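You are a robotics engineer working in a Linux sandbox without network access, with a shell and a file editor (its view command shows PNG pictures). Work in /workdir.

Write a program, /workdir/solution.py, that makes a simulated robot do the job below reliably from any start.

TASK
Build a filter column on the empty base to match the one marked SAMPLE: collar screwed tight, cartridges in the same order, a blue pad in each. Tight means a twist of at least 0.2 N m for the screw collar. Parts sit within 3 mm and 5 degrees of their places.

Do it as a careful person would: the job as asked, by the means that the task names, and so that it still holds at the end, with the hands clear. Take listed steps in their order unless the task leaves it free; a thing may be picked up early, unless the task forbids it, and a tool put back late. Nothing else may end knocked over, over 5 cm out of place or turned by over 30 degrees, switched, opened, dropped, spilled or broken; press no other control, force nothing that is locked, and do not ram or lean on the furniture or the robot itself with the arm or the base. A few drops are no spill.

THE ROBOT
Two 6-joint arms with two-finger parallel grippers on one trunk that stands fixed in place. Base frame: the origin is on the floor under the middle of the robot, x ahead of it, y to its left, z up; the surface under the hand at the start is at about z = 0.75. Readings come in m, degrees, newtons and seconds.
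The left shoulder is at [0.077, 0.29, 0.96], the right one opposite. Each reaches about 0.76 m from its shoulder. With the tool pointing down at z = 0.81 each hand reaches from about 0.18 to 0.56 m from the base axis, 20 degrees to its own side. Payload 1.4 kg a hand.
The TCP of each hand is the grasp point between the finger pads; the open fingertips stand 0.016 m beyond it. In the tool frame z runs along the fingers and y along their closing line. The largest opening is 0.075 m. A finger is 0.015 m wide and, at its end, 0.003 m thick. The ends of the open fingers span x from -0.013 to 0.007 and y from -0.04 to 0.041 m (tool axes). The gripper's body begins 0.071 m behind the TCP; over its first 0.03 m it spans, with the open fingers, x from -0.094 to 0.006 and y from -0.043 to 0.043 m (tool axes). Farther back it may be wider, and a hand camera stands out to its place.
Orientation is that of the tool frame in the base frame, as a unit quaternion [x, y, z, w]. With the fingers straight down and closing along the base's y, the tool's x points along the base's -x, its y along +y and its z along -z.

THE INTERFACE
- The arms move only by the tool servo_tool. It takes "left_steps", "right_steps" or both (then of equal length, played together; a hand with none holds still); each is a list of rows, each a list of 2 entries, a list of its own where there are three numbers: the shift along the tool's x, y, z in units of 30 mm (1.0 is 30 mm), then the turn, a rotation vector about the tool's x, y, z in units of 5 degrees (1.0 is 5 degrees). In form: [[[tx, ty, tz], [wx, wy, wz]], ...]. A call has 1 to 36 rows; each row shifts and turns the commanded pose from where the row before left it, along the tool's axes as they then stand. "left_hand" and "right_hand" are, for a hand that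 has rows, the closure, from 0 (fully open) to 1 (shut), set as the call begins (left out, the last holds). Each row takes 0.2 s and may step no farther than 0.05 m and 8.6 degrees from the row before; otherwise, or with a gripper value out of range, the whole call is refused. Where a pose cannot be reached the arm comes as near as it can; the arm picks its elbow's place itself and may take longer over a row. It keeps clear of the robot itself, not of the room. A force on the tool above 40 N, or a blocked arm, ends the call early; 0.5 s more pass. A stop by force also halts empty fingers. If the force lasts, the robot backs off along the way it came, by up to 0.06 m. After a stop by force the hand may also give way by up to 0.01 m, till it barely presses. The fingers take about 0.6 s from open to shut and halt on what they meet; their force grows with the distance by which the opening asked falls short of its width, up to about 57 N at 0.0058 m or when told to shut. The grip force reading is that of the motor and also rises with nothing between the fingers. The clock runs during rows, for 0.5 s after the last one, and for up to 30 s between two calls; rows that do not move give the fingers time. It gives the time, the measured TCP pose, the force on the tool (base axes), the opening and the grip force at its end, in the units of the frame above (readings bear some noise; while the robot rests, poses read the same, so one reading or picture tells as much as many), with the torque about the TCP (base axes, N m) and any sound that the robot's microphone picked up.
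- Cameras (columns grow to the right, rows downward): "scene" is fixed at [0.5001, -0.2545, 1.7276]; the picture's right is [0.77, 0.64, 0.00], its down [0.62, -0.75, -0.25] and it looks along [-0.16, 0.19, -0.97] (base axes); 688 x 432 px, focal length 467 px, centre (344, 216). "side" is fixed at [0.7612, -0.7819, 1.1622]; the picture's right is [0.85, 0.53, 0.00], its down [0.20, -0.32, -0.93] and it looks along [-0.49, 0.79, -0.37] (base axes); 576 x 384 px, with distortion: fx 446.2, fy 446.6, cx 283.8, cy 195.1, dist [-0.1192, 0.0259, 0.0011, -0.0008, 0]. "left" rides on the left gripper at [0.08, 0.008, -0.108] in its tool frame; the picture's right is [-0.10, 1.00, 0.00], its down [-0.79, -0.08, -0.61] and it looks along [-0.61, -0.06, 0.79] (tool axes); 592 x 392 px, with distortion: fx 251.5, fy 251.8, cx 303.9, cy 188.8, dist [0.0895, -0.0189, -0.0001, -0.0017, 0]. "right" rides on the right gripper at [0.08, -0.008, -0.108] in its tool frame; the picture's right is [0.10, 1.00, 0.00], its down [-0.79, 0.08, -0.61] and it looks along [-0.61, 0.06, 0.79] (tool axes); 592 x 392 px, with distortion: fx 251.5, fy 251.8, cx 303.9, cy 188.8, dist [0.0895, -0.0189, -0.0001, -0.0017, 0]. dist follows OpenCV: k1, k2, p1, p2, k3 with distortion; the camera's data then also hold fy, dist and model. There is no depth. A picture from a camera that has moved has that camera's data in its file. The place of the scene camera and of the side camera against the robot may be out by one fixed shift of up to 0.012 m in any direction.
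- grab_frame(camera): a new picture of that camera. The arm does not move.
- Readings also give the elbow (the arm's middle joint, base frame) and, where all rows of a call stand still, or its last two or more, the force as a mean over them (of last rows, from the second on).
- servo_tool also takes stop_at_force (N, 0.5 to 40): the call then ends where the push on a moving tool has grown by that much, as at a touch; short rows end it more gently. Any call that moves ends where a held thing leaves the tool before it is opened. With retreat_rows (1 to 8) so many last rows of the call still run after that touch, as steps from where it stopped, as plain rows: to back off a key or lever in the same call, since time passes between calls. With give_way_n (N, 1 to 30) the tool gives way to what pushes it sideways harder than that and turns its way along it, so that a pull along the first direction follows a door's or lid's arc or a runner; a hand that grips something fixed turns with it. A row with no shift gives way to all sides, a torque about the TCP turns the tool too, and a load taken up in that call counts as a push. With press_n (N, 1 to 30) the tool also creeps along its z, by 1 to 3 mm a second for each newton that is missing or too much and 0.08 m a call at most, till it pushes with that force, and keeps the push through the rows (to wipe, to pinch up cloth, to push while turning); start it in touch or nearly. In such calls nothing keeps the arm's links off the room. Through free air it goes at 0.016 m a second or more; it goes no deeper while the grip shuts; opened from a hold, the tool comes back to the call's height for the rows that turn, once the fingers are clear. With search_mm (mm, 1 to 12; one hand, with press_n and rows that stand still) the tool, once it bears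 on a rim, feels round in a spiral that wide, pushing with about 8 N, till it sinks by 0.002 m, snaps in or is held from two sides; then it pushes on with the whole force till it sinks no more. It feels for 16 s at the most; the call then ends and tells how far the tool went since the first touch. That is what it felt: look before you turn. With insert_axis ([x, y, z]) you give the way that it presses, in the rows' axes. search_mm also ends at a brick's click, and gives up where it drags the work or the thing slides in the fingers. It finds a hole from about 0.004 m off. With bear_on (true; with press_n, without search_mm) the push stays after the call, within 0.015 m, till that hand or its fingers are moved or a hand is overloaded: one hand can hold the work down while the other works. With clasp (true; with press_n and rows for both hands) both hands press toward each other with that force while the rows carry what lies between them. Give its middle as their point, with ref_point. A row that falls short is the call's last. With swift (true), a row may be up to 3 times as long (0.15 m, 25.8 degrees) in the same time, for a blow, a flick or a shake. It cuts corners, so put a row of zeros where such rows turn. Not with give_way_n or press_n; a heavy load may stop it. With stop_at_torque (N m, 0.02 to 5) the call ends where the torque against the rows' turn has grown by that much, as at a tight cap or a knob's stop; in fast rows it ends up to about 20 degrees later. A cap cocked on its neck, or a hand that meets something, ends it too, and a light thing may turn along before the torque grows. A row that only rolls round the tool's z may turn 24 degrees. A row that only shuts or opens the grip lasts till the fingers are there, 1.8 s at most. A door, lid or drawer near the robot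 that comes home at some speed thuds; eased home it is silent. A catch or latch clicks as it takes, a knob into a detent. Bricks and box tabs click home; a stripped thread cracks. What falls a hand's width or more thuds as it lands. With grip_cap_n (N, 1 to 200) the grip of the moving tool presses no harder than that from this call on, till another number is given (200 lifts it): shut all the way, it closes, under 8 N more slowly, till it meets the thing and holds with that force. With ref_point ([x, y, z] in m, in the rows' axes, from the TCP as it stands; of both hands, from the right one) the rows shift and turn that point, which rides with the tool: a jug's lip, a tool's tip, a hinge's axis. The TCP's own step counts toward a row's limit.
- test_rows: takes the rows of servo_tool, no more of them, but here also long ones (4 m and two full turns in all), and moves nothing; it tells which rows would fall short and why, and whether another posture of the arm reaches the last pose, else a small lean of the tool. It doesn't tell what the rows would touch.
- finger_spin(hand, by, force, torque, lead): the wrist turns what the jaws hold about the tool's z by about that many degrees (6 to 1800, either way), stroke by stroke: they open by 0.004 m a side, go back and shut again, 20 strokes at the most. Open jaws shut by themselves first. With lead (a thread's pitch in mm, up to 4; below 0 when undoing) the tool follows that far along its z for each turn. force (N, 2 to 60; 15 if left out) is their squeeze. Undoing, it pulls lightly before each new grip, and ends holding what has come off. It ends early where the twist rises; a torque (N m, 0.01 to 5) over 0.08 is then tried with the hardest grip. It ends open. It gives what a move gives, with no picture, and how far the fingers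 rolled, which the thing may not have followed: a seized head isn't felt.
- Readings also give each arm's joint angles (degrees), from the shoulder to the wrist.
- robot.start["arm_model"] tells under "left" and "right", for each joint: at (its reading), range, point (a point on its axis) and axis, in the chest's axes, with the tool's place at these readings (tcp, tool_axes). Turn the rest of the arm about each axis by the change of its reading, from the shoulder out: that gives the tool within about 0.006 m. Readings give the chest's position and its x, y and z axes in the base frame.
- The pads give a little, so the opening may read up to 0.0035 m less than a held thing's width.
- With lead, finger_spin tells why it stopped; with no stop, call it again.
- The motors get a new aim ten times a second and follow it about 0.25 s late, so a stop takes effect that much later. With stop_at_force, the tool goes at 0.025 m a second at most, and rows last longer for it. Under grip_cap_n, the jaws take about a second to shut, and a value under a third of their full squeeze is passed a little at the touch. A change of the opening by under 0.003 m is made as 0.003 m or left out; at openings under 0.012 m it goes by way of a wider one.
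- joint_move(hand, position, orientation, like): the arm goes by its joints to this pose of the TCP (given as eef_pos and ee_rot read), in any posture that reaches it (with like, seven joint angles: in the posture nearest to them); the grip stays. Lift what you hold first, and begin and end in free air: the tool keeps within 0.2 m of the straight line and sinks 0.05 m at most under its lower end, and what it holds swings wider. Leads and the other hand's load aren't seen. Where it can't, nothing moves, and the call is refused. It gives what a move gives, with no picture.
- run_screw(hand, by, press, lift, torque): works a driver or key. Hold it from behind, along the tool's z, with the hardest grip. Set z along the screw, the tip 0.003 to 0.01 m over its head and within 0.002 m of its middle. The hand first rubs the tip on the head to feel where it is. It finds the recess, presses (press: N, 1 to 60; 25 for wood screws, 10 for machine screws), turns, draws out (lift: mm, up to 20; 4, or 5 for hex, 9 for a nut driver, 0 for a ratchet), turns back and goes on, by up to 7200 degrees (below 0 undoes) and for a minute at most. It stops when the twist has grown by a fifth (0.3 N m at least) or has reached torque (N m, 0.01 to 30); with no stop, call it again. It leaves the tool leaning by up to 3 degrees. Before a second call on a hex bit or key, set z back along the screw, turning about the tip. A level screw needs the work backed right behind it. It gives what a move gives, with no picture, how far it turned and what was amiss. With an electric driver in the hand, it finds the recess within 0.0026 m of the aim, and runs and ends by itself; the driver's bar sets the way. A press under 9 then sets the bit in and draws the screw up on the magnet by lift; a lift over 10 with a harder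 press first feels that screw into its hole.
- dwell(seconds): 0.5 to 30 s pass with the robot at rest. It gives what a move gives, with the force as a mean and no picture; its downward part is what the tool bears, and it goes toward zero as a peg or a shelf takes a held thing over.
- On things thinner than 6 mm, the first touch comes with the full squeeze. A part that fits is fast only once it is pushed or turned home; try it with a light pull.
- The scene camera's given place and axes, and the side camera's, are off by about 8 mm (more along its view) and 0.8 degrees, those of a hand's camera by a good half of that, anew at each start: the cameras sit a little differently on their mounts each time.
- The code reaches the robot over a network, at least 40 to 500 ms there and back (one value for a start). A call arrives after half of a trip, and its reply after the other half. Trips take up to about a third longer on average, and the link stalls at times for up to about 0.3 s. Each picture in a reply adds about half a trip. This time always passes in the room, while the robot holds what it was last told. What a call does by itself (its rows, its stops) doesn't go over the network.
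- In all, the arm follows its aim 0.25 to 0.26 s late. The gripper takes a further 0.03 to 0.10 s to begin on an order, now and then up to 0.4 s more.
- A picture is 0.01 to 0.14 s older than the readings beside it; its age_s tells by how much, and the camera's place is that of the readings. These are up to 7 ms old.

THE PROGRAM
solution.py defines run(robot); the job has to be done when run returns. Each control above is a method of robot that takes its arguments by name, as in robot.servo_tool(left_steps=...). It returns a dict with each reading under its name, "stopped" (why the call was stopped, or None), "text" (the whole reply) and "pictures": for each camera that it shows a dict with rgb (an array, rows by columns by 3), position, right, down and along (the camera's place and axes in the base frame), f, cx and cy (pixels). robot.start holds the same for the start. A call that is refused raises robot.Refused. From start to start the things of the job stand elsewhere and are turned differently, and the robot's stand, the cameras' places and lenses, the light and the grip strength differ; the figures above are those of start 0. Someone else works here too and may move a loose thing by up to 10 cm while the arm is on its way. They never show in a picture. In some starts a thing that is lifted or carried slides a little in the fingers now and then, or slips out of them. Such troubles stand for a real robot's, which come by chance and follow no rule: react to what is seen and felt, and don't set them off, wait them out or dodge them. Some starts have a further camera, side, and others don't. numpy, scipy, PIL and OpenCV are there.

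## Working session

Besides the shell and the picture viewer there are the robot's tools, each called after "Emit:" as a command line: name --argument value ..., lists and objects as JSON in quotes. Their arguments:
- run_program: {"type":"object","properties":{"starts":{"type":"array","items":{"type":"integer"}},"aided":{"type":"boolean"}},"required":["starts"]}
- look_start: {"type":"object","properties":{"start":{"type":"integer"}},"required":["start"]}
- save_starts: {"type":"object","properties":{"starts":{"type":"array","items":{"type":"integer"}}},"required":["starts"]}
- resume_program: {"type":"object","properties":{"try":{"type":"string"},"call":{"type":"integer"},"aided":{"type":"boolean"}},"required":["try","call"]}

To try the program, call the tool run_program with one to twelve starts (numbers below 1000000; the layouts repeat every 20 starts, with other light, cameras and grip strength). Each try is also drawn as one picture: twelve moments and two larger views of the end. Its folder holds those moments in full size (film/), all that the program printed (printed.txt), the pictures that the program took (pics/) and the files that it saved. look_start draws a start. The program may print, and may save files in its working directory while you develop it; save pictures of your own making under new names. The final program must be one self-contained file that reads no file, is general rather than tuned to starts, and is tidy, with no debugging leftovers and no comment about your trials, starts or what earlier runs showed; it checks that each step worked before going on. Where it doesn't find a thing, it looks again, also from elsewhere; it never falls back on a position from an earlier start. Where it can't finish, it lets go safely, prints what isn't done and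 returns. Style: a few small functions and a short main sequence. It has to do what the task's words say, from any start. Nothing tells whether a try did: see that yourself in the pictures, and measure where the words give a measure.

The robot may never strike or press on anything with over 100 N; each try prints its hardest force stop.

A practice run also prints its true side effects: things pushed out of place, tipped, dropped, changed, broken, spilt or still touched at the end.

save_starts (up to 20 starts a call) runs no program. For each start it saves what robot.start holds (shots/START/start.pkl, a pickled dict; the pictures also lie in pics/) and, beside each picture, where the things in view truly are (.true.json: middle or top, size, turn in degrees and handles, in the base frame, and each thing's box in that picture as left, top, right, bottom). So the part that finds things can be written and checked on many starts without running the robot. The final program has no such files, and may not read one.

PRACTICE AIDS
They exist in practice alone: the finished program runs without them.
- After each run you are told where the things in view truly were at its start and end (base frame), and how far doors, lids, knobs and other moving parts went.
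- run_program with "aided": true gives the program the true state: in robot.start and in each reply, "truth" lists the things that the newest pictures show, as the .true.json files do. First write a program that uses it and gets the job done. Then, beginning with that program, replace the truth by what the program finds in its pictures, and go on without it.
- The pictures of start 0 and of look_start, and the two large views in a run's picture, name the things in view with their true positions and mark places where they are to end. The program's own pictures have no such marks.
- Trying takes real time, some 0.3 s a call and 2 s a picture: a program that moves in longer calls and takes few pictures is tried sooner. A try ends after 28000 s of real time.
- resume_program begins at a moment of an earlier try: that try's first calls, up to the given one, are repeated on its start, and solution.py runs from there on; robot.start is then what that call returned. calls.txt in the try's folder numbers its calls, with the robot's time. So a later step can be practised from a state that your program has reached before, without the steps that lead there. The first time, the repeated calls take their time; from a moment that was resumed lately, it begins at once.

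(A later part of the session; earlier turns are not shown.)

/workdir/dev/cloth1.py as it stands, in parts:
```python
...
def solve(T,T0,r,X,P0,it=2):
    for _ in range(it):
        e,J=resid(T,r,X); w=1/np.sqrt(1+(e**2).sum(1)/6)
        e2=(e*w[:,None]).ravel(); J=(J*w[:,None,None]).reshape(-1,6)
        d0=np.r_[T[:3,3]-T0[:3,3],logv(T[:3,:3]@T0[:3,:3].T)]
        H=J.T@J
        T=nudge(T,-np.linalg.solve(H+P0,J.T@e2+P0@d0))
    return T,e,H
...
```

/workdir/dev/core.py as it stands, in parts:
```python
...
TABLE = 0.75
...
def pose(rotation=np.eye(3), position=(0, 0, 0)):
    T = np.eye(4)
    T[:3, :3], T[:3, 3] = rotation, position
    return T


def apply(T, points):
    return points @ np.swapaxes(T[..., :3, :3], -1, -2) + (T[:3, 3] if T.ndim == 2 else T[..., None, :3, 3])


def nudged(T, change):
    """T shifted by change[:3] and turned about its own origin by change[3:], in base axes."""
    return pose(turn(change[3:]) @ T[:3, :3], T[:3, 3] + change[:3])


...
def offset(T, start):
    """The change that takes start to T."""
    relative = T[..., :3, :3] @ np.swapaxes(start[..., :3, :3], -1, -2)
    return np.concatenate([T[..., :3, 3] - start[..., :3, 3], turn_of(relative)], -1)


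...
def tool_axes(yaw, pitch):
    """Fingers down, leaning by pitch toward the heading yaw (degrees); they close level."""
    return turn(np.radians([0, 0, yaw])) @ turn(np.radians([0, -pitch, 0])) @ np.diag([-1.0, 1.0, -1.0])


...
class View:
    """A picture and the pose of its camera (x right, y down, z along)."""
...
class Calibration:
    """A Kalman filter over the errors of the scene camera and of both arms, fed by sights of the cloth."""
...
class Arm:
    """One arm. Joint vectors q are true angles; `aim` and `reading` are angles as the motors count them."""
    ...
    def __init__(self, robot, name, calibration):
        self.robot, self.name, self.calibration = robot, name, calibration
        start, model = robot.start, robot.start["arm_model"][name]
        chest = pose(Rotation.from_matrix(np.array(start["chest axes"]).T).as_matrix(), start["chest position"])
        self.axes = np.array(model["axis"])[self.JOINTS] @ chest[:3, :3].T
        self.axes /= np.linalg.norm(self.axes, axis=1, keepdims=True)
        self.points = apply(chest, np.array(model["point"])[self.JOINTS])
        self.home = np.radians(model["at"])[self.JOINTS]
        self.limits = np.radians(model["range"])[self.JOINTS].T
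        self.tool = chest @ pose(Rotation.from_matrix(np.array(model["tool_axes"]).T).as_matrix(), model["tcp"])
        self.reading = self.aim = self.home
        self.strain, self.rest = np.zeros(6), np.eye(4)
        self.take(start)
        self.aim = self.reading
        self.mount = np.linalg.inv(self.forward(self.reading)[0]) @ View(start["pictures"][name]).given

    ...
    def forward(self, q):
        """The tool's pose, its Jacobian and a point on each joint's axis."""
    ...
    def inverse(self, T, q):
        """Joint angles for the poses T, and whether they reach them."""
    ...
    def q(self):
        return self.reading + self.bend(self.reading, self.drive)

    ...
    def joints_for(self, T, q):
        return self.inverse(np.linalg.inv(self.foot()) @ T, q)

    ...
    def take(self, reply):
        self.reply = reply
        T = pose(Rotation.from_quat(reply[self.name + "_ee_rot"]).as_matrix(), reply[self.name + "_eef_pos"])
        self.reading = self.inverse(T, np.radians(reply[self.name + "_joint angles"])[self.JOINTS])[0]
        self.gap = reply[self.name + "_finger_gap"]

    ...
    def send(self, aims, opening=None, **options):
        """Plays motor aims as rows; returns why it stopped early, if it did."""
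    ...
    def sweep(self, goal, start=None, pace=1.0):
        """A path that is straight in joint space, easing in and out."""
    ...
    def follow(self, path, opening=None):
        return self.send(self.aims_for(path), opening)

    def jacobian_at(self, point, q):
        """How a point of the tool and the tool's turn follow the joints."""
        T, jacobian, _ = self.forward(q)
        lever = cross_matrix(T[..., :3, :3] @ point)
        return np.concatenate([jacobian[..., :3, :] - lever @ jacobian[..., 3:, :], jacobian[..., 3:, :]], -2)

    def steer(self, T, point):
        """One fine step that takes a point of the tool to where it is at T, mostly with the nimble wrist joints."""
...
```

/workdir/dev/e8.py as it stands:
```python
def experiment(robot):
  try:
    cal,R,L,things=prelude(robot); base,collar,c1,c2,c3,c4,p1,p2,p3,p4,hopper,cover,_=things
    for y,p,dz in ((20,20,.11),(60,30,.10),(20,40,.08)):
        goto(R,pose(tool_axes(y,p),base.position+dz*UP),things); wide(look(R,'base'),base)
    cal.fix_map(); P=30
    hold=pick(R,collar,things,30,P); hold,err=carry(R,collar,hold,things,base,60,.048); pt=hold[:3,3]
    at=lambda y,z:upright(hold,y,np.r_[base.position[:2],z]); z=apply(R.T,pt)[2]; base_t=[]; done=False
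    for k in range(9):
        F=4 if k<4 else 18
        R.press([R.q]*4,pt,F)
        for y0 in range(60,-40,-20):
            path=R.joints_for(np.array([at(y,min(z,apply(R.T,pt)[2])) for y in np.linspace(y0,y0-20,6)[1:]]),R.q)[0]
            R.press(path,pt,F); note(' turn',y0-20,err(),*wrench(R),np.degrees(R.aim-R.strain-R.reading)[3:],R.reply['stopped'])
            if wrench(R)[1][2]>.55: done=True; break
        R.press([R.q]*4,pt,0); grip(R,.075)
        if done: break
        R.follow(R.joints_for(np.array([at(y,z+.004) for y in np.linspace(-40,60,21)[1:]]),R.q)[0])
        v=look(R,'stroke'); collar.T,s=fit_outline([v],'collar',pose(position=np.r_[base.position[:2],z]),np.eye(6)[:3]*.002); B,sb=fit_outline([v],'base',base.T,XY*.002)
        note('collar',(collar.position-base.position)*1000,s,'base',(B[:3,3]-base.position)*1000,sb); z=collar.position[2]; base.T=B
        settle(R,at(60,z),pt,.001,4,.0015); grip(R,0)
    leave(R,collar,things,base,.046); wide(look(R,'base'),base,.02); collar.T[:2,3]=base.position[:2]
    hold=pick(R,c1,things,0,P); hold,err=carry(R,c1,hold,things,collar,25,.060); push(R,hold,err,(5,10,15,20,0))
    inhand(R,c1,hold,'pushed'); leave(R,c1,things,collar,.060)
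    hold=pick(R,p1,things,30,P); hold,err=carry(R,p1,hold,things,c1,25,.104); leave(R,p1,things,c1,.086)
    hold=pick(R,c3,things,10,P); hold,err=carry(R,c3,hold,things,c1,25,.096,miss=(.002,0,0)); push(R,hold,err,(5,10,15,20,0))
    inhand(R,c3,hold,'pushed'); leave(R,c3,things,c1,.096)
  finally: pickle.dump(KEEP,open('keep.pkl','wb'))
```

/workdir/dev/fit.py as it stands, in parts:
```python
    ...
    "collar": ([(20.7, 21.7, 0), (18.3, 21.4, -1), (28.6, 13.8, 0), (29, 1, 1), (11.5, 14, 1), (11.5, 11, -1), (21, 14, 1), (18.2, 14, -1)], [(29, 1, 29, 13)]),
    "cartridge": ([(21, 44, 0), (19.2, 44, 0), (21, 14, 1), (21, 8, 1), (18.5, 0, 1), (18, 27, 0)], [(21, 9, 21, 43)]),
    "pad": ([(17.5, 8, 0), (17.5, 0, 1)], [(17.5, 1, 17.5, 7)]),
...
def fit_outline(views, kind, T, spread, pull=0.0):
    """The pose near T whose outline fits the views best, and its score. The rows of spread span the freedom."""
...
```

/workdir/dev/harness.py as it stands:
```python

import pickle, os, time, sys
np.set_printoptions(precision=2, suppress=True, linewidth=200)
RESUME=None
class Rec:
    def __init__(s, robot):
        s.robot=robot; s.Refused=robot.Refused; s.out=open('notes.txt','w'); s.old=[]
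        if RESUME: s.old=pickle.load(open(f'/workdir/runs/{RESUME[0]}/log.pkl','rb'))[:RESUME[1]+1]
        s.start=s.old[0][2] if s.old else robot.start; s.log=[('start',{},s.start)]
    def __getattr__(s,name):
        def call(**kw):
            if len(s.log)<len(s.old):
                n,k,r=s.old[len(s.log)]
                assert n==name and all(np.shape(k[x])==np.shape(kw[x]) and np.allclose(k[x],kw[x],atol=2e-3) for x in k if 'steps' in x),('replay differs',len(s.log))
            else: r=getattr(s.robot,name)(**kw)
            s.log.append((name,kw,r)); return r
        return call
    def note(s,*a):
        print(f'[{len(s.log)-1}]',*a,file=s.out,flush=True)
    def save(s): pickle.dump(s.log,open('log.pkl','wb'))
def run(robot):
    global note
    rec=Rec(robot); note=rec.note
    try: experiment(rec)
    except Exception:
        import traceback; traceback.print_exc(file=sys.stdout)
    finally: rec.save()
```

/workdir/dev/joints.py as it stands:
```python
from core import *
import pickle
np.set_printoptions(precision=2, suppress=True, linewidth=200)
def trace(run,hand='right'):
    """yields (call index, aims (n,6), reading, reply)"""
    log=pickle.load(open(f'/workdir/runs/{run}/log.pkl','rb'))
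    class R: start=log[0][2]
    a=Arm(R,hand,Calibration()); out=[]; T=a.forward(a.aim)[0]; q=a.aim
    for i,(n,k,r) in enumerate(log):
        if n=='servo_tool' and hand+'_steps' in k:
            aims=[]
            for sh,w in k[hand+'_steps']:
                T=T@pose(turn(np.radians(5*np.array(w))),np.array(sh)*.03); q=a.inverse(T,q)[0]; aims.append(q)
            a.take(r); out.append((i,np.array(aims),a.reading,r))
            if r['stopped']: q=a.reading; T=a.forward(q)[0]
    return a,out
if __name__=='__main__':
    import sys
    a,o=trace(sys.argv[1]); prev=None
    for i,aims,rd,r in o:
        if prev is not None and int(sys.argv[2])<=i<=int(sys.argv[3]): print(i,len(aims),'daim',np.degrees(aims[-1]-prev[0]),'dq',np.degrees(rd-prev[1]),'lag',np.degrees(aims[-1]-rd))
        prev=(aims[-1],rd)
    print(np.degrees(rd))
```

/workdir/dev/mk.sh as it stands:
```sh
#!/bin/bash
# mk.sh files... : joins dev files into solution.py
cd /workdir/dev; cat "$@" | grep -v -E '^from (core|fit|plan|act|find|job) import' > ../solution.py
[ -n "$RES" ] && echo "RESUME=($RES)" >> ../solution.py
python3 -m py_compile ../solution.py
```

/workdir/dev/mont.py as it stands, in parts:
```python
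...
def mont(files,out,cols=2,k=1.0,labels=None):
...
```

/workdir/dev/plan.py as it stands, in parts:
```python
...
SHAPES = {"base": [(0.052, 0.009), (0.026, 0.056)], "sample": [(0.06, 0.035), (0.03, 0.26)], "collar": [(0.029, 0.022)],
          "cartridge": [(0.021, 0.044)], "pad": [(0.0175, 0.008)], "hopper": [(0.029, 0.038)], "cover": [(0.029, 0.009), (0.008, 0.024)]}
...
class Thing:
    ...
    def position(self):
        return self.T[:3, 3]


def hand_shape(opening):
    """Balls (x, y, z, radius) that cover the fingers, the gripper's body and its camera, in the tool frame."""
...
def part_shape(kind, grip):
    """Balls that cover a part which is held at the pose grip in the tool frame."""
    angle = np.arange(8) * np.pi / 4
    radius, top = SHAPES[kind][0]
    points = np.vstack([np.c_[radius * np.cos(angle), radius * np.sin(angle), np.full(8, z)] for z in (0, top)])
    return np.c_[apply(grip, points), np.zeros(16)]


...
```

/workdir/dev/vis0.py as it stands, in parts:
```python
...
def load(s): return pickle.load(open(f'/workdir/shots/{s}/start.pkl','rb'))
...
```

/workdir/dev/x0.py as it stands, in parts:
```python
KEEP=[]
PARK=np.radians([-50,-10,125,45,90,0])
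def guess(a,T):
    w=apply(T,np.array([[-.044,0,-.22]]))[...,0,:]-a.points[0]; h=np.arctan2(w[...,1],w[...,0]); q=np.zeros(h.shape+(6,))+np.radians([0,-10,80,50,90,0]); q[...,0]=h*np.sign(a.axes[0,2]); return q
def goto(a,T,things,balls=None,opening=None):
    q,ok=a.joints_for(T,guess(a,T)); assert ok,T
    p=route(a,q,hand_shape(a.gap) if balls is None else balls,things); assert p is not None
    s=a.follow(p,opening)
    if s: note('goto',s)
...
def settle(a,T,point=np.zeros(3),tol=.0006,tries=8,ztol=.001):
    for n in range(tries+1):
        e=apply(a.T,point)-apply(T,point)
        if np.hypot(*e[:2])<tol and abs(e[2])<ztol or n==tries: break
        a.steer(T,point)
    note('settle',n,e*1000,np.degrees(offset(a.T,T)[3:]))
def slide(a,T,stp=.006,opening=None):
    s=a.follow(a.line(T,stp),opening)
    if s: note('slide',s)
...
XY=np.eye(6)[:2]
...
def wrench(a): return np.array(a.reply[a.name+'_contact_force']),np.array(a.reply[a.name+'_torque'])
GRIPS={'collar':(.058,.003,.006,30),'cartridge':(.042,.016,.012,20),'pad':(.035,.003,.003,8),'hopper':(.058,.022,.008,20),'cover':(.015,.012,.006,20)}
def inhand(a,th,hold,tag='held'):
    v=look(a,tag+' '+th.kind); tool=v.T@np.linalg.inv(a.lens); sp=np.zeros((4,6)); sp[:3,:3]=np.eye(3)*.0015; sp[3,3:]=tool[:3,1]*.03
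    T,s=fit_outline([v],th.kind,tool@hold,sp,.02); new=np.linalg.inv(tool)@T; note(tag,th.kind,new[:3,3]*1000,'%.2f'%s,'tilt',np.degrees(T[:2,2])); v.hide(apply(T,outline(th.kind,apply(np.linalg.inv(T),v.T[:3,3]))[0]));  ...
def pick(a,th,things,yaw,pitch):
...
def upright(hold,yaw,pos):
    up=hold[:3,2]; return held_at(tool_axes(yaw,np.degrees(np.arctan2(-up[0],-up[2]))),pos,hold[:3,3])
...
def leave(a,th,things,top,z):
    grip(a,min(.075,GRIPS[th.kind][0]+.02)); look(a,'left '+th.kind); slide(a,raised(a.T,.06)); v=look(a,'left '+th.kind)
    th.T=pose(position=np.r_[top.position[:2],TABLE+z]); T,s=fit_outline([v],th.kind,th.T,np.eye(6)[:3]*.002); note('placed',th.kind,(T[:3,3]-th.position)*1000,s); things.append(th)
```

View /tmp/m.png

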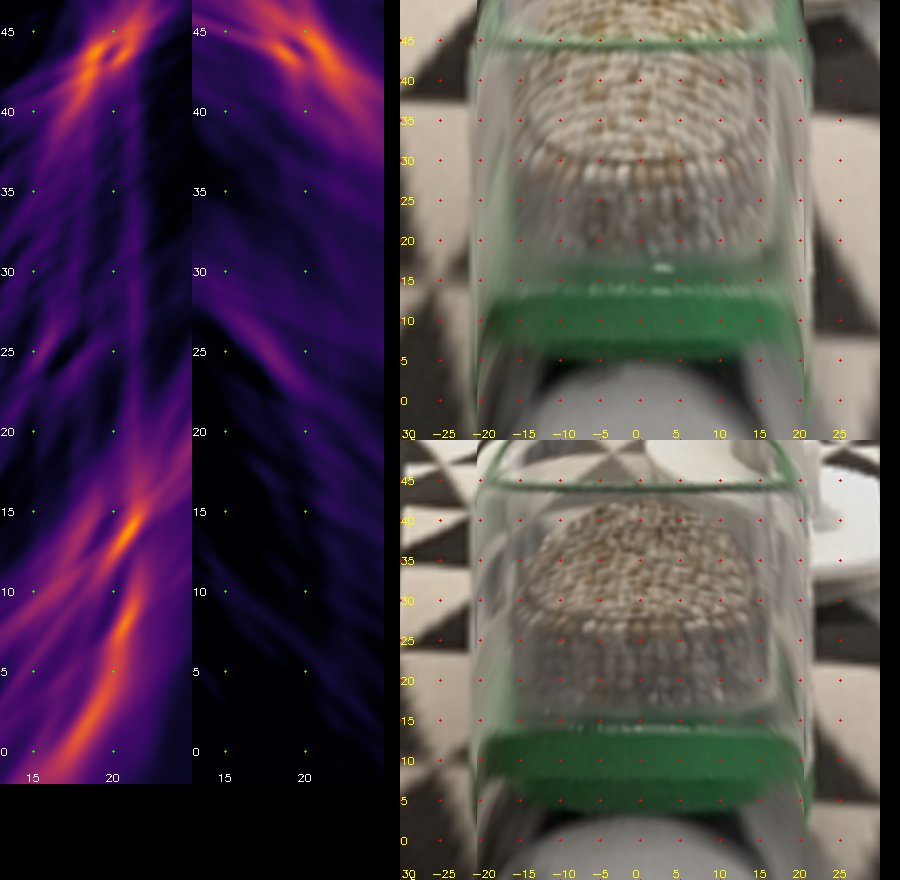

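```bash
cd /workdir/dev; python3 - <<'EOF'
from joints import *
log=pickle.load(open('../runs/010_start0/log.pkl','rb'))
class R: start=log[0][2]
a=Arm(R,'left',Calibration())
rs=[r for n,k,r in log[20:180] if n=='servo_tool']
P=np.array([r['left_eef_pos'] for r in rs]); Q=np.array([r['left_ee_rot'] for r in rs]); J=np.array([r['left_joint angles'] for r in rs])[:,Arm.JOINTS]
rd=[]
for r in rs: a.take(r); rd.append(np.degrees(a.reading))
rd=np.array(rd); np.set_printoptions(precision=3)
print('pos mm',np.diff(P,axis=0).std(0)/2**.5*1000,'quat',np.diff(Q,axis=0).std(0)/2**.5*114.6)
print('joint',np.diff(J,axis=0).std(0)/2**.5); print('ik',np.diff(rd,axis=0).std(0)/2**.5); print('ik-joint',(rd-J).mean(0),(rd-J).std(0))
print(J[:12].T)
print(P[:8],rs[0]['left_elbow'],np.diff([r['left_elbow'] for r in rs],axis=0).std(0)/2**.5*1000)
a=Arm(R,'right',Calibration()); D=[]
for i,(n,k,r) in enumerate(log):
    if n=='servo_tool': a.take(r); J=np.array(r['right_joint angles'])[Arm.JOINTS]; 
    if n=='grab_frame' and k['camera']=='right':
        v=View(r['pictures']['right']); q=a.inverse(v.given@np.linalg.inv(a.mount),a.reading)[0]; D.append(np.r_[np.degrees(q)-J,np.degrees(q-a.reading)])
D=np.array(D); print(np.median(D,0),'\n',D.std(0)); print({k:v for k,v in r['pictures']['right'].items() if k!='rgb'} if n=='grab_frame' else [ {k:v for k,v in r['pictures']['right'].items() if k!='rgb'} for n,k,r in log[173:174]])
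EOF
```

```text
pos mm [0.018 0.017 0.012] quat [0.014 0.    0.007 0.   ]
joint [0.006 0.006 0.    0.    0.006 0.01 ]
ik [0.006 0.004 0.005 0.004 0.008 0.012]
ik-joint [-0.038 -0.043  0.042  0.019 -0.014 -0.015] [0.035 0.037 0.011 0.009 0.056 0.06 ]
[[-49.9 -49.9 -49.9 -49.9 -49.9 -49.9 -49.9 -49.9 -49.9 -49.9 -49.9 -49.9]
 [-11.  -11.  -11.  -11.  -11.  -11.  -11.  -11.  -11.  -11.  -11.  -11. ]
 [125.7 125.7 125.7 125.7 125.7 125.7 125.7 125.7 125.7 125.7 125.7 125.7]
 [ 44.4  44.4  44.4  44.4  44.4  44.4  44.4  44.4  44.4  44.4  44.4  44.4]
 [ 91.   91.   91.   91.   91.   91.   91.   91.   91.   91.   91.   91. ]
 [ -0.4  -0.4  -0.5  -0.5  -0.5  -0.5  -0.5  -0.5  -0.5  -0.5  -0.5  -0.5]]
[[0.226 0.502 0.931]
 [0.226 0.502 0.931]
 [0.226 0.502 0.931]
 [0.226 0.502 0.931]
 [0.226 0.502 0.931]
 [0.226 0.502 0.931]
 [0.226 0.502 0.931]
 [0.226 0.502 0.931]] [0.041, 0.277, 1.219] [0. 0. 0.]
[-0.053  0.079 -0.153  0.221 -0.027 -0.019 -0.046  0.115 -0.164  0.169 -0.035 -0.023] 
 [0.061 0.158 0.278 0.244 0.096 0.252 0.059 0.152 0.265 0.269 0.099 0.249]
[{'position': array([ 0.432, -0.145,  0.907]), 'right': array([-0.476,  0.878, -0.052]), 'down': array([0.335, 0.235, 0.912]), 'along': array([ 0.813,  0.416, -0.406]), 'f': 251.5, 'cx': 303.9, 'cy': 188.8, 'fy': 251.8, 'dist': array([ 0.089, -0.019, -0.   , -0.002,  0.   ]), 'model': 'radial', 'age_s': 0.026}]
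```

```bash
cd /workdir/dev; python3 - <<'EOF'
from joints import *
log=pickle.load(open('../runs/010_start0/log.pkl','rb'))
class R: start=log[0][2]
np.set_printoptions(precision=3)
mad=lambda D:1.48*np.median(np.abs(D-np.median(D,0)),0)
a=Arm(R,'right',Calibration()); D=[];E=[];M=[];C=[]
for i,(n,k,r) in enumerate(log):
    if n=='servo_tool':
        a.take(r); J=np.array(r['right_joint angles'])[Arm.JOINTS]; E.append(np.degrees(a.reading)-J); TJ=a.forward(np.radians(J))[0]; TP=a.forward(a.reading)[0]; C.append(offset(TP,TJ)*([1000]*3+[57.3]*3)); last=k
    if n=='grab_frame' and k['camera']=='right' and len(last['right_steps'])<=4:
        v=View(r['pictures']['right']); M.append([offset(np.linalg.inv(T)@v.given,a.mount)*([1000]*3+[57.3]*3) for T in (TJ,TP)])
E=np.array(E); M=np.array(M); print('ik-joint',np.median(E,0),mad(E)); print('cart',np.median(C,0),mad(np.array(C)))
print(len(M),'mount by joints',np.median(M[:,0],0),mad(M[:,0])); print('mount by pose',np.median(M[:,1],0),mad(M[:,1]))
print(a.mount); print(R.start['arm_model']['right']['at'],R.start['right_joint angles'],np.degrees(Arm(R,'right',Calibration()).reading))
a,o=trace('010_start0')
for i,aims,rd,r in o:
    if 165<=i<=177: print(i,np.array(r['right_joint angles'])[Arm.JOINTS],np.degrees(rd))
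EOF
```

```text
ik-joint [ 0.014 -0.018 -0.003  0.024  0.013  0.002] [0.037 0.067 0.084 0.101 0.065 0.073]
cart [-0.071  0.046  0.092 -0.007 -0.007  0.006] [0.253 0.287 0.316 0.062 0.067 0.071]
7 mount by joints [-0.36  -0.275 -0.081  0.022  0.033  0.048] [0.197 0.214 0.25  0.054 0.051 0.035]
mount by pose [-0.02  -0.43   0.17   0.015  0.068  0.005] [0.098 0.284 0.149 0.077 0.077 0.034]
[[ 0.098 -0.786 -0.61   0.08 ]
 [ 0.995  0.078  0.059 -0.007]
 [ 0.001 -0.613  0.79  -0.107]
 [ 0.     0.     0.     1.   ]]
[40.99, 10.74, 0.0, 83.85, 85.19, 89.47, 40.45] [41.0, 10.7, 0.0, 83.8, 85.2, 89.5, 40.4] [40.934 10.745 83.808 85.256 89.419 40.468]
165 [23.6 44.7 74.3 32.9 89.5  0. ] [23.623 44.679 74.263 32.923 89.5    0.055]
166 [23.6 44.7 74.4 32.9 89.8 -0.1] [23.628 44.631 74.396 32.907 89.829 -0.022]
167 [23.7 44.6 74.4 32.9 90.4 -0.1] [23.702 44.621 74.396 33.052 90.441  0.039]
168 [23.7 44.6 74.6 33.1 90.3 -0.1] [23.628 44.588 74.63  33.052 90.225 -0.097]
169 [23.7 44.6 74.6 33.1 90.2  0. ] [23.659 44.55  74.649 33.07  90.24  -0.069]
170 [23.7 44.2 74.6 33.1 90.   0. ] [23.71  44.263 74.542 33.151 89.976  0.022]
171 [23.6 44.2 74.6 32.5 90.1  0. ] [23.641 44.168 74.744 32.473 90.052 -0.09 ]
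172 [23.7 44.4 74.5 32.7 90.3  0. ] [23.725 44.387 74.44  32.757 90.429  0.039]
174 [23.7 44.4 74.6 32.8 90.3  0. ] [23.728 44.38  74.483 32.921 90.248 -0.028]
175 [23.7 44.6 74.5 33.7 90.2 -0.1] [23.675 44.628 74.389 33.823 90.139 -0.003]
176 [23.7 44.9 74.5 33.7 90.2  0. ] [23.727 44.943 74.488 33.678 90.231  0.051]
177 [23.7 45.  74.5 33.2 89.8  0. ] [23.714 44.958 74.635 33.076 89.826 -0.004]
```

```bash
cd /workdir/dev; python3 - <<'EOF'
from joints import *
np.set_printoptions(precision=1)
for run,sel in (('010_start0',lambda i:i in(118,119,123,133,135,136,182,183,184,185)),('004_start0',lambda i:True)):
    a,o=trace(run); prev=None
    for i,aims,rd,r in o:
        d=offset(a.forward(aims[-1])[0],a.forward(rd)[0])
        if sel(i) and np.linalg.norm(d[:3])>.022: print(run[:3],i,len(aims),d[:3]*1000,np.degrees(d[3:]),np.degrees(aims[-1]-rd),r['right_contact_force'],(r['stopped'] or '')[:60], 'before',np.degrees(aims[-1]-prev) if r['stopped'] else '')
        prev=rd
EOF
```

```text
010 118 4 [-55.1 -31.6 -60.7] [-8.  13.2 -1.1] [-0.3  5.4  2.9  6.7  3.2  0.2] [0.0, 1.2, 12.1]  before 
010 119 5 [-67.7 -30.7 -68.9] [-8.2 15.  -2.2] [0.3 5.6 4.5 6.6 2.7 1.9] [4.3, -0.7, 17.2]  before 
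010 123 5 [-52.9 -15.9 -77.2] [-2.9 13.1 -1.7] [-0.   7.1  4.   2.7 -3.7  1.9] [-6.0, -3.7, 19.2]  before 
010 133 4 [-50.1 -28.5 -59.1] [-7.  11.9 -0.8] [-0.3  5.1  3.1  5.4  2.6 -0. ] [-0.1, -0.1, 13.4]  before 
010 135 5 [-66.8 -28.1 -60.8] [-7.6 15.3 -2.8] [0.5 5.3 2.7 9.1 1.7 2.9] [-3.2, -3.1, 13.6]  before 
010 136 5 [-71.8 -27.3 -73.8] [-6.  16.5 -3.9] [ 0.2  7.   3.   8.3 -0.7  4.5] [-3.7, -5.0, 16.1]  before 
010 182 2 [-14.4 -10.7 -31.9] [-2.7  4.6 -0.8] [-0.2  3.1  0.8  1.5  0.9  0.3] [-6.5, -2.4, 6.7]  before 
010 183 5 [-29.9 -17.8 -45.1] [-4.1  8.3 -0.7] [-0.3  3.8  1.9  3.5  0.6  0.2] [-3.2, -1.6, 8.4]  before 
010 184 5 [-51.8 -26.  -63.5] [-6.2 13.4 -0.4] [-0.2  5.5  2.8  6.5  0.4  0.1] [0.5, -0.1, 11.5]  before 
010 185 5 [-80.3 -37.4 -76.6] [-8.7 19.6 -0. ] [-0.2  6.3  3.9 11.2  0.1 -0.2] [0.6, 0.1, 1.1] stopped in row 5 (right hand): the arm was blocked; the comm before [-0.2  7.3  4.   8.6  0.4  0.1]
004 75 3 [ -3.6   3.8 -21.5] [0.5 0.3 0.6] [ 0.   3.6  1.3 -4.4 -0.5 -0.4] [-4.6, 3.9, 18.0]  before 
004 77 3 [ -3.5   4.4 -26.3] [0.5 0.3 0.7] [ 0.1  4.5  1.4 -5.5 -0.5 -0.5] [-7.8, 5.2, 23.6]  before 
004 79 3 [ -3.7   4.2 -31.1] [0.5 0.3 0.6] [ 0.1  5.5  1.5 -6.5 -0.5 -0.4] [-10.8, 7.0, 28.4]  before 
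004 81 3 [ -1.9   3.4 -32.8] [ 0.3 -0.2  0.7] [ 0.1  6.   1.4 -7.4 -0.6 -0.5] [-11.5, 7.0, 31.9]  before 
004 83 3 [ -1.9   3.4 -37.5] [ 0.3 -0.2  0.7] [ 0.1  7.   1.4 -8.4 -0.6 -0.5] [-12.5, 9.0, 36.2]  before 
004 85 3 [ -4.    5.7 -46. ] [0.6 0.7 0.6] [ 0.3  8.6  1.2 -8.9 -0.3 -0.2] [-4.9, 3.6, 18.7] stopped in row 2 (right hand): the force on the tool passed  before [ 0.1  8.1  1.3 -9.4 -0.6 -0.5]
```

```bash
cd /workdir/dev; python3 - <<'EOF'
s=open('core.py').read()
s=s.replace('''                self.aim = self.reading
                return''','''                self.aim, self.strain = self.reading, np.zeros(6)
                return''')
open('core.py','w').write(s)
s=open('fit.py').read()
s=s.replace('''"cartridge": ([(21, 44, 0), (19.2, 44, 0), (21, 14, 1), (21, 8, 1), (18.5, 0, 1), (18, 27, 0)], [(21, 9, 21, 43)]),''','''"cartridge": ([(20.7, 43.6, 0), (18.8, 43.6, 0), (21, 13.7, 1), (20.7, 8, 1), (17.8, 0.3, 1), (16.8, 26, -1)], [(21, 9, 21, 43)]),''')
open('fit.py','w').write(s)
s=open('e8.py').read()
a=s.index("collar.T[:2,3]=base.position[:2]")
s=s[:a]+'''collar.T,s=fit_outline([View0(-1)],'collar',collar.T,XY*.003); base.T[:2,3]=collar.position[:2]
    GRIPS['cartridge']=(.042,.016,.012,50)
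    hold=pick(R,c1,things,0,P); hold,err=carry2(R,c1,hold,things,collar,25,.060); push2(R,hold,err,(3,6,9,12))
    inhand(R,c1,hold,'pushed'); leave(R,c1,things,collar,.060)
    hold=pick(R,p1,things,30,P); hold,err=carry2(R,p1,hold,things,c1,25,.102); leave(R,p1,things,c1,.086)
    hold=pick(R,c3,things,10,P); hold,err=carry2(R,c3,hold,things,c1,25,.096,miss=(0,.002,0)); push2(R,hold,err,(3,6,9,12))
    inhand(R,c3,hold,'pushed'); leave(R,c3,things,c1,.096)
  finally: pickle.dump(KEEP,open('keep.pkl','wb'))
def View0(i):
    v=View.__new__(View); v.__dict__=dict(KEEP[i][2]); return v
def carry2(a,th,hold,things,top,yaw,z,miss=(0,0,0)):
    balls=np.vstack([hand_shape(a.gap),part_shape(th.kind,hold)]); H=top.position[2]+SHAPES[top.kind][-1][1]; at=lambda z:upright(hold,yaw,np.r_[top.position[:2],z]+miss)
    goto(a,at(H+.035),things,balls); hold,v=inhand(a,th,hold)
    T,s=fit_outline([v],top.kind,top.T,XY*.003); note('top',(T[:3,3]-top.position)*1000,s)
    slide(a,at(H+.01),.004); settle(a,at(H+.007),hold[:3,3],tol=.001,tries=4,ztol=.004); hold,v=inhand(a,th,hold)
    T,s=fit_outline([v],top.kind,top.T,XY*.002); note('top',(T[:3,3]-top.position)*1000,s)
    goal=np.r_[top.position[:2],TABLE+z]; err=lambda:(apply(a.T,hold[:3,3])-goal)*1000; zs=[99,99]
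    for n in range(12):
        p=apply(a.T,hold[:3,3]); T=at(p[2]-.002)
        if p[2]<H+.0005: T[:2,3]+=p[:2]-top.position[:2]-np.array(miss[:2])
        a.steer(T,hold[:3,3]); note(' down',err(),wrench(a)[0][2],np.degrees(a.aim-a.reading)); zs.append(err()[2])
        if zs[-3]-zs[-1]<.7 and n>3 or zs[-1]<(0 if th.kind=='pad' else -2): break
    return hold,err
def push2(a,hold,err,forces):
    for F in forces+(0,):
        lead=np.radians([0,1.1*(F>0),0,0,0,0]); aim=a.reading+lead-F*a.jacobian_at(hold[:3,3],a.q)[2]/a.STIFFNESS
        a.send(np.linspace(a.aim,aim,6)[1:]); note(' push',F,err(),wrench(a)[0],a.reply['stopped'],[k for k in a.reply if 'ound' in k])
'''
open('e9.py','w').write(s)
EOF
RES="'010_start0',143" ./mk.sh core.py fit.py plan.py harness.py x0.py e9.py
```

```text
(no output)
```

Emit:
resume_program --try "010_start0" --call 143

```text
start 0: the program ran to its end; ended at 396 s after 117 calls; force stops 0; side effects: none; picture: runs/011_start0/film.png
truly, at the start (base frame, m): column base middle [0.541, -0.086, 0.778], turned 68.0 degrees; quartz cartridge middle [0.351, -0.353, 0.772], turned 175.0 degrees; strainer pad middle [0.42, -0.079, 0.754], turned -40.0 degrees; carbon cartridge middle [0.406, -0.158, 0.772], turned -71.0 degrees; strainer pad middle [0.397, 0.012, 0.754], turned -170.0 degrees; porcelain cartridge middle [0.5, -0.211, 0.772], turned 151.0 degrees; strainer pad middle [0.362, 0.249, 0.754], turned -1.0 degrees; granite cartridge middle [0.38, -0.257, 0.772], turned 110.0 degrees; strainer pad middle [0.391, 0.125, 0.754], turned 50.0 degrees; filling hopper middle [0.316, 0.109, 0.769], turned -104.0 degrees; dust cover middle [0.437, -0.379, 0.762], turned 11.0 degrees; screw collar middle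 [0.322, -0.116, 0.761], turned -96.0 degrees; sample column middle [0.482, 0.254, 0.88], turned -116.0 degrees
truly, at the end (base frame, m): column base middle [0.542, -0.086, 0.778], turned 65.0 degrees; quartz cartridge middle [0.543, -0.086, 0.832], turned -163.0 degrees; strainer pad middle [0.542, -0.086, 0.84], turned -51.0 degrees; carbon cartridge middle [0.406, -0.158, 0.772], turned -71.0 degrees; strainer pad middle [0.397, 0.012, 0.754], turned -170.0 degrees; porcelain cartridge middle [0.542, -0.088, 0.872], turned 170.0 degrees; strainer pad middle [0.362, 0.249, 0.754], turned -1.0 degrees; granite cartridge middle [0.38, -0.257, 0.772], turned 110.0 degrees; strainer pad middle [0.391, 0.125, 0.754], turned 50.0 degrees; filling hopper middle [0.316, 0.109, 0.769], turned -104.0 degrees; dust cover middle [0.437, -0.379, 0.762], turned 11.0 degrees; screw collar middle [0.542, -0.086, 0.807], turned 112.0 degrees; small bag middle [0.7, -0.217, 0.753], turned -94.0 degrees; one-pin jumper connector middle [0.741, -0.148, 0.751], turned 103.0 degrees; three-pin jumper connector middle [0.762, -0.137, 0.751], turned 91.0 degrees; lamp button middle [0.745, 0.085, 0.776], slid to -0.0 (shut 0.0, open 0.003)
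truly, parts that move: lamp button slides from 0 (shut) to 3 (open) mm: -0 at the start, -0 to -0 on the way, -0 at the end
```

```bash
cd /workdir/runs/; awk -F'[][]' '$2>143' 011*/notes.txt | cut -c1-110 | sed 's/  */ /g'
```

```text
[145] wide cartridge [13.55 1.86 0. ] 1.6679484413210486
[147] wide cartridge [-0.17 -0.2 0. ] 1.725034637569348
[149] settle 1 [-0.13 0.06 -0.67] [ 0.05 -0.11 0.04]
[151] settle 1 [ 0.35 -0.08 0.3 ] [0.19 0.02 0.36]
[153] grip 0 0.0407 44.8 None
[153] expected [17.83 0.33 28.27]
[154] gripped cartridge [17.33 0.89 28.5 ] 1.89 tilt [ 0.04 -0. ]
[156] held cartridge [17.08 1. 28.85] 1.63 tilt [ 0.23 -0.01]
[158] held cartridge [16.51 0.78 30.07] 1.54 tilt [0.92 0.53]
[158] top [-0.27 -0.28 0. ] 2.1715056564975006
[163] settle 4 [-2.7 -0.59 -2.89] [-0.37 0.62 -0.12]
[164] held cartridge [16.77 0.95 29.91] 1.40 tilt [0.9 0.57]
[164] top [-0.17 -0.47 0. ] 1.9173550698596011
[165] down [-1.1 0.56 12.18] 1.3 [ 0.07 0.92 0.63 -1.54 0.33 0.32]
[166] down [-1.88 0.09 8.78] 0.8 [ 0.07 0.87 0.64 -1.92 0.61 0.31]
[167] down [3.53 0.36 9.58] 2.9 [ 0.06 1.16 0.58 -1.26 0.29 0.26]
[168] down [1.25 0.3 5.72] 1.0 [ 0.03 1.01 0.46 1. -0.45 0.26]
[169] down [0.78 0.74 5.11] 2.4 [-0.01 1.25 0.46 -0.63 -0.45 0.23]
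[170] down [0.44 1.17 1.75] 2.1 [-0. 1.13 0.51 -0.67 -0.26 0.28]
[171] down [0.14 1.57 1.52] 3.0 [-0.05 1.31 0.72 -1.08 -0.37 0.26]
[172] down [0.22 1.18 0.23] 4.3 [-0.03 1.55 0.54 -1.01 -0.36 0.28]
[173] down [0.11 1.74 0.13] 4.5 [-0.06 1.82 0.58 -1.2 -0.38 0.25]
[174] down [0.46 1.63 0.04] 5.4 [-0.05 2.05 0.69 -1.43 -0.37 0.27]
[175] push 3 [ 0.56 1.78 -0.04] [-6.3 -3.5 3.7] None []
[176] push 6 [ 0.36 0.51 -0.76] [-4.6 -1.9 6.3] None []
[177] push 9 [-0.55 1.46 -1.2 ] [-6.5 -3.3 9.8] None []
[178] push 12 [-0.55 0. -1.75] [-6.3 -1.4 13.7] None []
[179] push 0 [ 1.29 1.34 -0.14] [-7.2 -3.1 -0.9] None []
[180] pushed cartridge [17.84 0.96 28.75] 1.47 tilt [0.88 0.94]
[181] grip 0.062 0.0619 0.0 None
[184] placed cartridge [-0.33 -0.21 0.97] 1.776333051136344
[186] wide pad [12.41 2.88 0. ] 2.3729677127796833
[188] wide pad [-0.16 0.16 0. ] 2.1819695720436765
[191] settle 2 [ 0.25 0.41 -1.95] [-0.34 -0.62 -0.05]
[197] settle 5 [ 0.08 -0.22 0.02] [-0.87 0.07 0.13]
[199] grip 0 0.026 8.8 None
[199] expected [ 8.09 0.79 19.15]
[200] gripped pad [ 6.63 5.43 18.06] 1.53 tilt [0.47 0.19]
[202] held pad [ 6.74 5.58 17.2 ] 1.26 tilt [-0.52 -0.55]
[204] held pad [ 6.2 5.31 18.84] 1.04 tilt [1.73 0.04]
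[204] top [0.35 0.18 0. ] 1.8314220985499403
[209] settle 4 [-0.96 -0.32 -0.29] [-1.2 0.37 0.36]
[210] held pad [ 4.89 1.47 20.27] 1.12 tilt [2.57 1.49]
[210] top [0.39 0.31 0. ] 1.6286057455979677
[211] down [-1.45 -1.27 5.34] 3.4 [-0.28 1.34 0.18 0.92 -1.12 -0.3 ]
[212] down [-2.07 0.16 1.74] 0.7 [-0.23 1.16 0.42 -1.09 -0.81 -0.32]
[213] down [-1.61 1.4 -0.13] 2.3 [-0.3 1.29 0.24 -0.74 -0.35 -0.27]
[214] grip 0.05500000000000001 0.055 0.0 None
[217] placed pad [ 1.09 0.71 -1.49] 1.6149372208485258
[219] wide cartridge [13.35 3.92 0. ] 1.5790760521764207
[221] wide cartridge [-0.16 -0.21 0. ] 1.6871030700857794
[223] settle 1 [-0.13 1.15 -0.04] [-0.09 -0.36 0.6 ]
[232] settle 8 [ 2.29 -0.15 1.95] [-0.08 -0.4 -0.35]
[234] grip 0 0.0407 45.0 None
[234] expected [17.81 -0.96 29.55]
[235] gripped cartridge [18.14 1.1 27.71] 1.88 tilt [-1.19 -0.21]
[237] held cartridge [17.25 1.35 28.71] 1.49 tilt [-1.09 -0.78]
[239] held cartridge [17.74 1.1 29.85] 1.61 tilt [2.59 0.51]
[239] top [ 0.58 -0.21 0. ] 1.6929715032001726
[242] settle 2 [0.95 0.04 2.18] [-0.87 -0.35 -0.13]
[243] held cartridge [17.65 1.1 30.08] 1.66 tilt [1.18 0.93]
[243] top [ 0.39 -0.24 0. ] 1.6491593902026085
[244] down [ 0.47 0.54 16.51] 2.5 [-0.24 1.48 0.12 0.96 -0.63 -0.28]
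[245] down [-0.41 1. 13.12] 0.3 [-0.21 1.23 0.46 -0.91 -0.79 -0.35]
[246] down [-0.19 1.42 12.94] 2.1 [-0.2 1.5 0.5 -1.17 -0.89 -0.24]
[247] down [ 0.6 3.51 11.27] 2.6 [-0.25 1.68 0.27 -0.75 -0.79 -0.35]
[248] down [0.87 3.04 8.53] 4.2 [-0.19 1.62 0.26 0.79 0.56 -0.26]
[249] down [0.85 3.3 8.44] 2.5 [-0.21 1.82 0.34 0.96 0.75 -0.3 ]
[250] down [0.9 3.23 8.14] 2.9 [-0.2 2. 0.5 -0.7 0.42 -0.4 ]
[251] push 3 [0.62 3.45 8.26] [-4.5 -2.2 3.2] None []
[252] push 6 [0.32 3.04 7.78] [-4.1 -3.1 5.8] None []
[253] push 9 [-0.11 2.22 7.25] [-0.7 0.6 9.3] None []
[254] push 12 [-0.3 3.06 6.63] [-3.7 -1.6 12.2] None []
[255] push 0 [1.97 5.09 8.12] [-4.6 -2. -1.3] None []
[256] pushed cartridge [17.74 1.04 30.46] 1.71 tilt [ 1.18 -0.08]
[257] grip 0.062 0.0616 0.0 None
[260] placed cartridge [ 1.39 -1.56 2.97] 0.8075710964696147
```

```bash
cd /workdir/dev; python3 - <<'EOF'
from t_fit import *
K=pickle.load(open('../runs/011_start0/keep.pkl','rb'))
K=[k for k in K if k[0].split()[0] in('pushed','left','gripped','held','pre') and 'collar' not in k[0]][5:]
K=[K[i] for i in (0,2,3,4,6,7,8,9,14,15,16,17)]
mont([k[2]['rgb'][::-1,::-1,::-1][120:360,180:400].copy() for k in K],'/tmp/m.png',4,1.7,[k[0] for k in K])
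EOF
```

```text
(no output)
```

View /tmp/m.png

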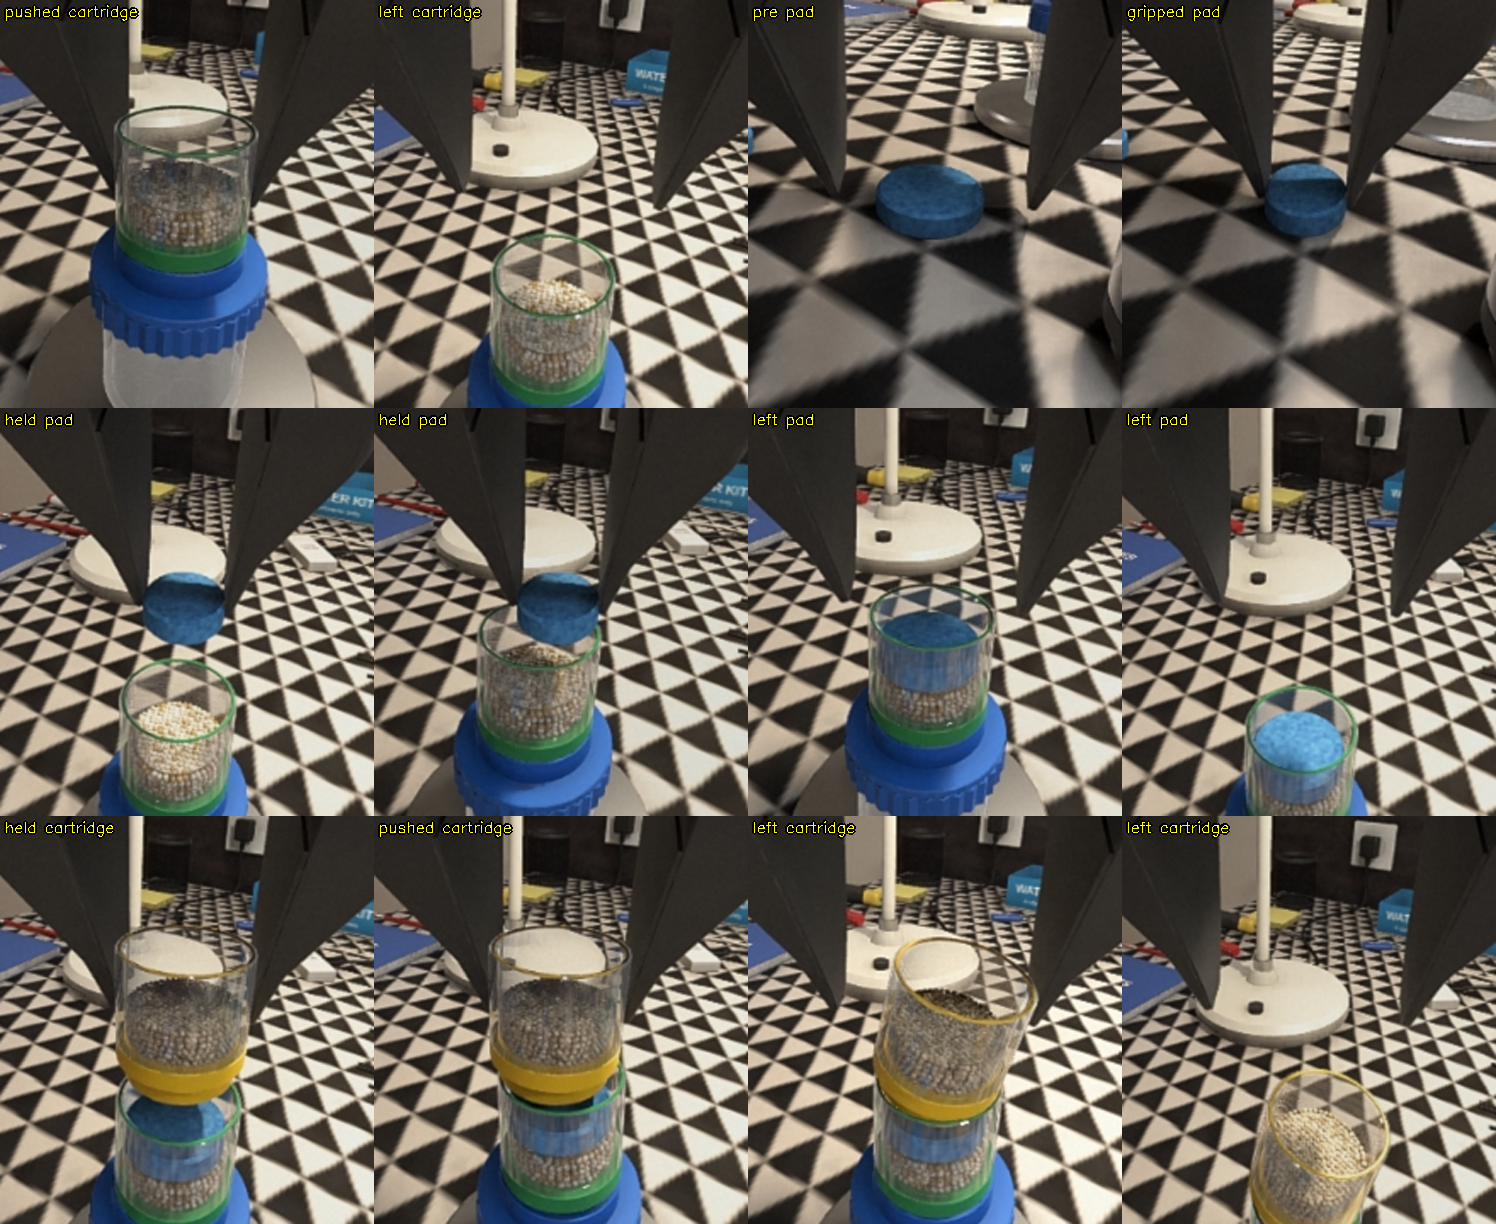

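```bash
cd /workdir/dev; python3 - <<'EOF'
s=open('core.py').read()
s=s.replace('''        self.mount = np.linalg.inv(self.forward(self.reading)[0]) @ View''','''        self.mount = np.linalg.inv(self.tool) @ View''')
s=s.replace('''        self.reading = self.inverse(T, np.radians(reply[self.name + "_joint angles"])[self.JOINTS])[0]
''','''        angles = np.radians(reply[self.name + "_joint angles"])[self.JOINTS]
        reached, slope, _ = self.forward(angles)
        weight = np.array([20, 20, 20, 1, 1, 1])
        self.reading = angles + np.linalg.solve(slope.T * weight @ slope + np.eye(6), slope.T * weight @ offset(T, reached))
''')
s=s.replace('''        self.take(start)
        self.aim = self.reading
''','''        self.take(start)
''')
open('core.py','w').write(s)
EOF
cat > e10.py <<'EOF'
def experiment(robot):
    cal=Calibration(); R=Arm(robot,'right',cal); L=Arm(robot,'left',cal)
    for a in (L,):
        a.follow(a.sweep(np.r_[a.q[0],PARK[1:]])); a.follow(a.sweep(PARK))
    rng=np.random.default_rng(0)
    for yaw,pitch,p in ((25,30,[.54,-.1,.87]),(10,42,[.6,-.15,1.0]),(-10,25,[.36,-.33,.85])):
        T=pose(tool_axes(yaw,pitch),p); q=R.joints_for(T,guess(R,T))[0]; R.follow(R.sweep(q))
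        J=R.jacobian_at(np.zeros(3),q); s=np.where(J[2]>0,-1,1); s[[0,4,5]]=1
        for name,d,back,fwd in (('d.8 2/2',.8,2,2),('d.8 2/4',.8,2,4),('d.5 2/3',.5,2,3),('d1.2 3/4',1.2,3,4)):
            lag=s*R.FRICTION; E=[];LG=[]
            for k in range(8):
                Tk=nudged(T,np.r_[rng.normal(size=3)*.001,0,0,0]); qk=R.joints_for(Tk,q)[0]; aim=qk+lag
                away=aim-s*(2*R.FRICTION+np.radians(d)*np.array([.6,.8,1,1.2,1,1]))
                R.send(np.vstack([np.linspace(R.aim,away,back+1)[1:],[away],np.linspace(away,aim,fwd+1)[1:]]))
                E.append(offset(R.T,Tk)[:3]@tool_axes(yaw,0)*1000); lag=R.aim-R.reading if k<1 else .4*lag+.6*(R.aim-R.reading); LG.append(np.degrees(R.aim-R.reading))
            E=np.array(E); LG=np.array(LG); note(name,'first',E[0],'rms',np.sqrt((E[1:]**2).mean(0)),'lag',LG[1:].mean(0),'sd',LG[1:].std(0))
        # shoulder only descent
        aim=R.reading+lag*[0,1,0,0,0,0]; q0=R.reading; R.send([aim,aim]); note('centred',np.degrees(R.reading-q0))
        for k in range(5):
            q0=R.reading; aim=aim+np.radians([0,.5,0,0,0,0]); R.send(np.linspace(R.aim,aim,3)[1:]); note('down',np.degrees(R.reading-q0),np.degrees(R.aim-R.reading)[1])
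EOF
./mk.sh core.py fit.py plan.py harness.py x0.py e10.py
```

```text
(no output)
```

Emit:
run_program --starts '[0]'

```text
start 0: the program ran to its end; ended at 219 s after 119 calls; force stops 0; side effects: none; picture: runs/012_start0/film.png
truly, at the start (base frame, m): column base middle [0.541, -0.086, 0.778], turned 68.0 degrees; quartz cartridge middle [0.351, -0.353, 0.772], turned 175.0 degrees; strainer pad middle [0.42, -0.079, 0.754], turned -40.0 degrees; carbon cartridge middle [0.406, -0.158, 0.772], turned -71.0 degrees; strainer pad middle [0.397, 0.012, 0.754], turned -170.0 degrees; porcelain cartridge middle [0.5, -0.211, 0.772], turned 151.0 degrees; strainer pad middle [0.362, 0.249, 0.754], turned -1.0 degrees; granite cartridge middle [0.38, -0.257, 0.772], turned 110.0 degrees; strainer pad middle [0.391, 0.125, 0.754], turned 50.0 degrees; filling hopper middle [0.316, 0.109, 0.769], turned -104.0 degrees; dust cover middle [0.437, -0.379, 0.762], turned 11.0 degrees; screw collar middle [0.322, -0.116, 0.761], turned -96.0 degrees; sample column middle [0.482, 0.254, 0.88], turned -116.0 degrees
truly, at the end (base frame, m): column base middle [0.541, -0.086, 0.778], turned 68.0 degrees; quartz cartridge middle [0.351, -0.353, 0.772], turned 175.0 degrees; strainer pad middle [0.42, -0.079, 0.754], turned -40.0 degrees; carbon cartridge middle [0.406, -0.158, 0.772], turned -71.0 degrees; strainer pad middle [0.397, 0.012, 0.754], turned -170.0 degrees; porcelain cartridge middle [0.5, -0.211, 0.772], turned 151.0 degrees; strainer pad middle [0.362, 0.249, 0.754], turned -1.0 degrees; granite cartridge middle [0.38, -0.257, 0.772], turned 110.0 degrees; strainer pad middle [0.391, 0.125, 0.754], turned 50.0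 degrees; filling hopper middle [0.316, 0.109, 0.769], turned -104.0 degrees; dust cover middle [0.437, -0.379, 0.762], turned 11.0 degrees; screw collar middle [0.322, -0.116, 0.761], turned -96.0 degrees; porcelain sand sachet middle [0.625, -0.34, 0.758]; jar lid middle [0.665, -0.418, 0.805], turned -90.0 degrees; collecting jar middle [0.665, -0.418, 0.778], turned -90.0 degrees; sample column middle [0.482, 0.254, 0.88], turned -116.0 degrees
truly, parts that move: lamp head turns from 0 (shut) to 45 (open) degrees: -0 at the start, -0 to -0 on the way, -0 at the end
```

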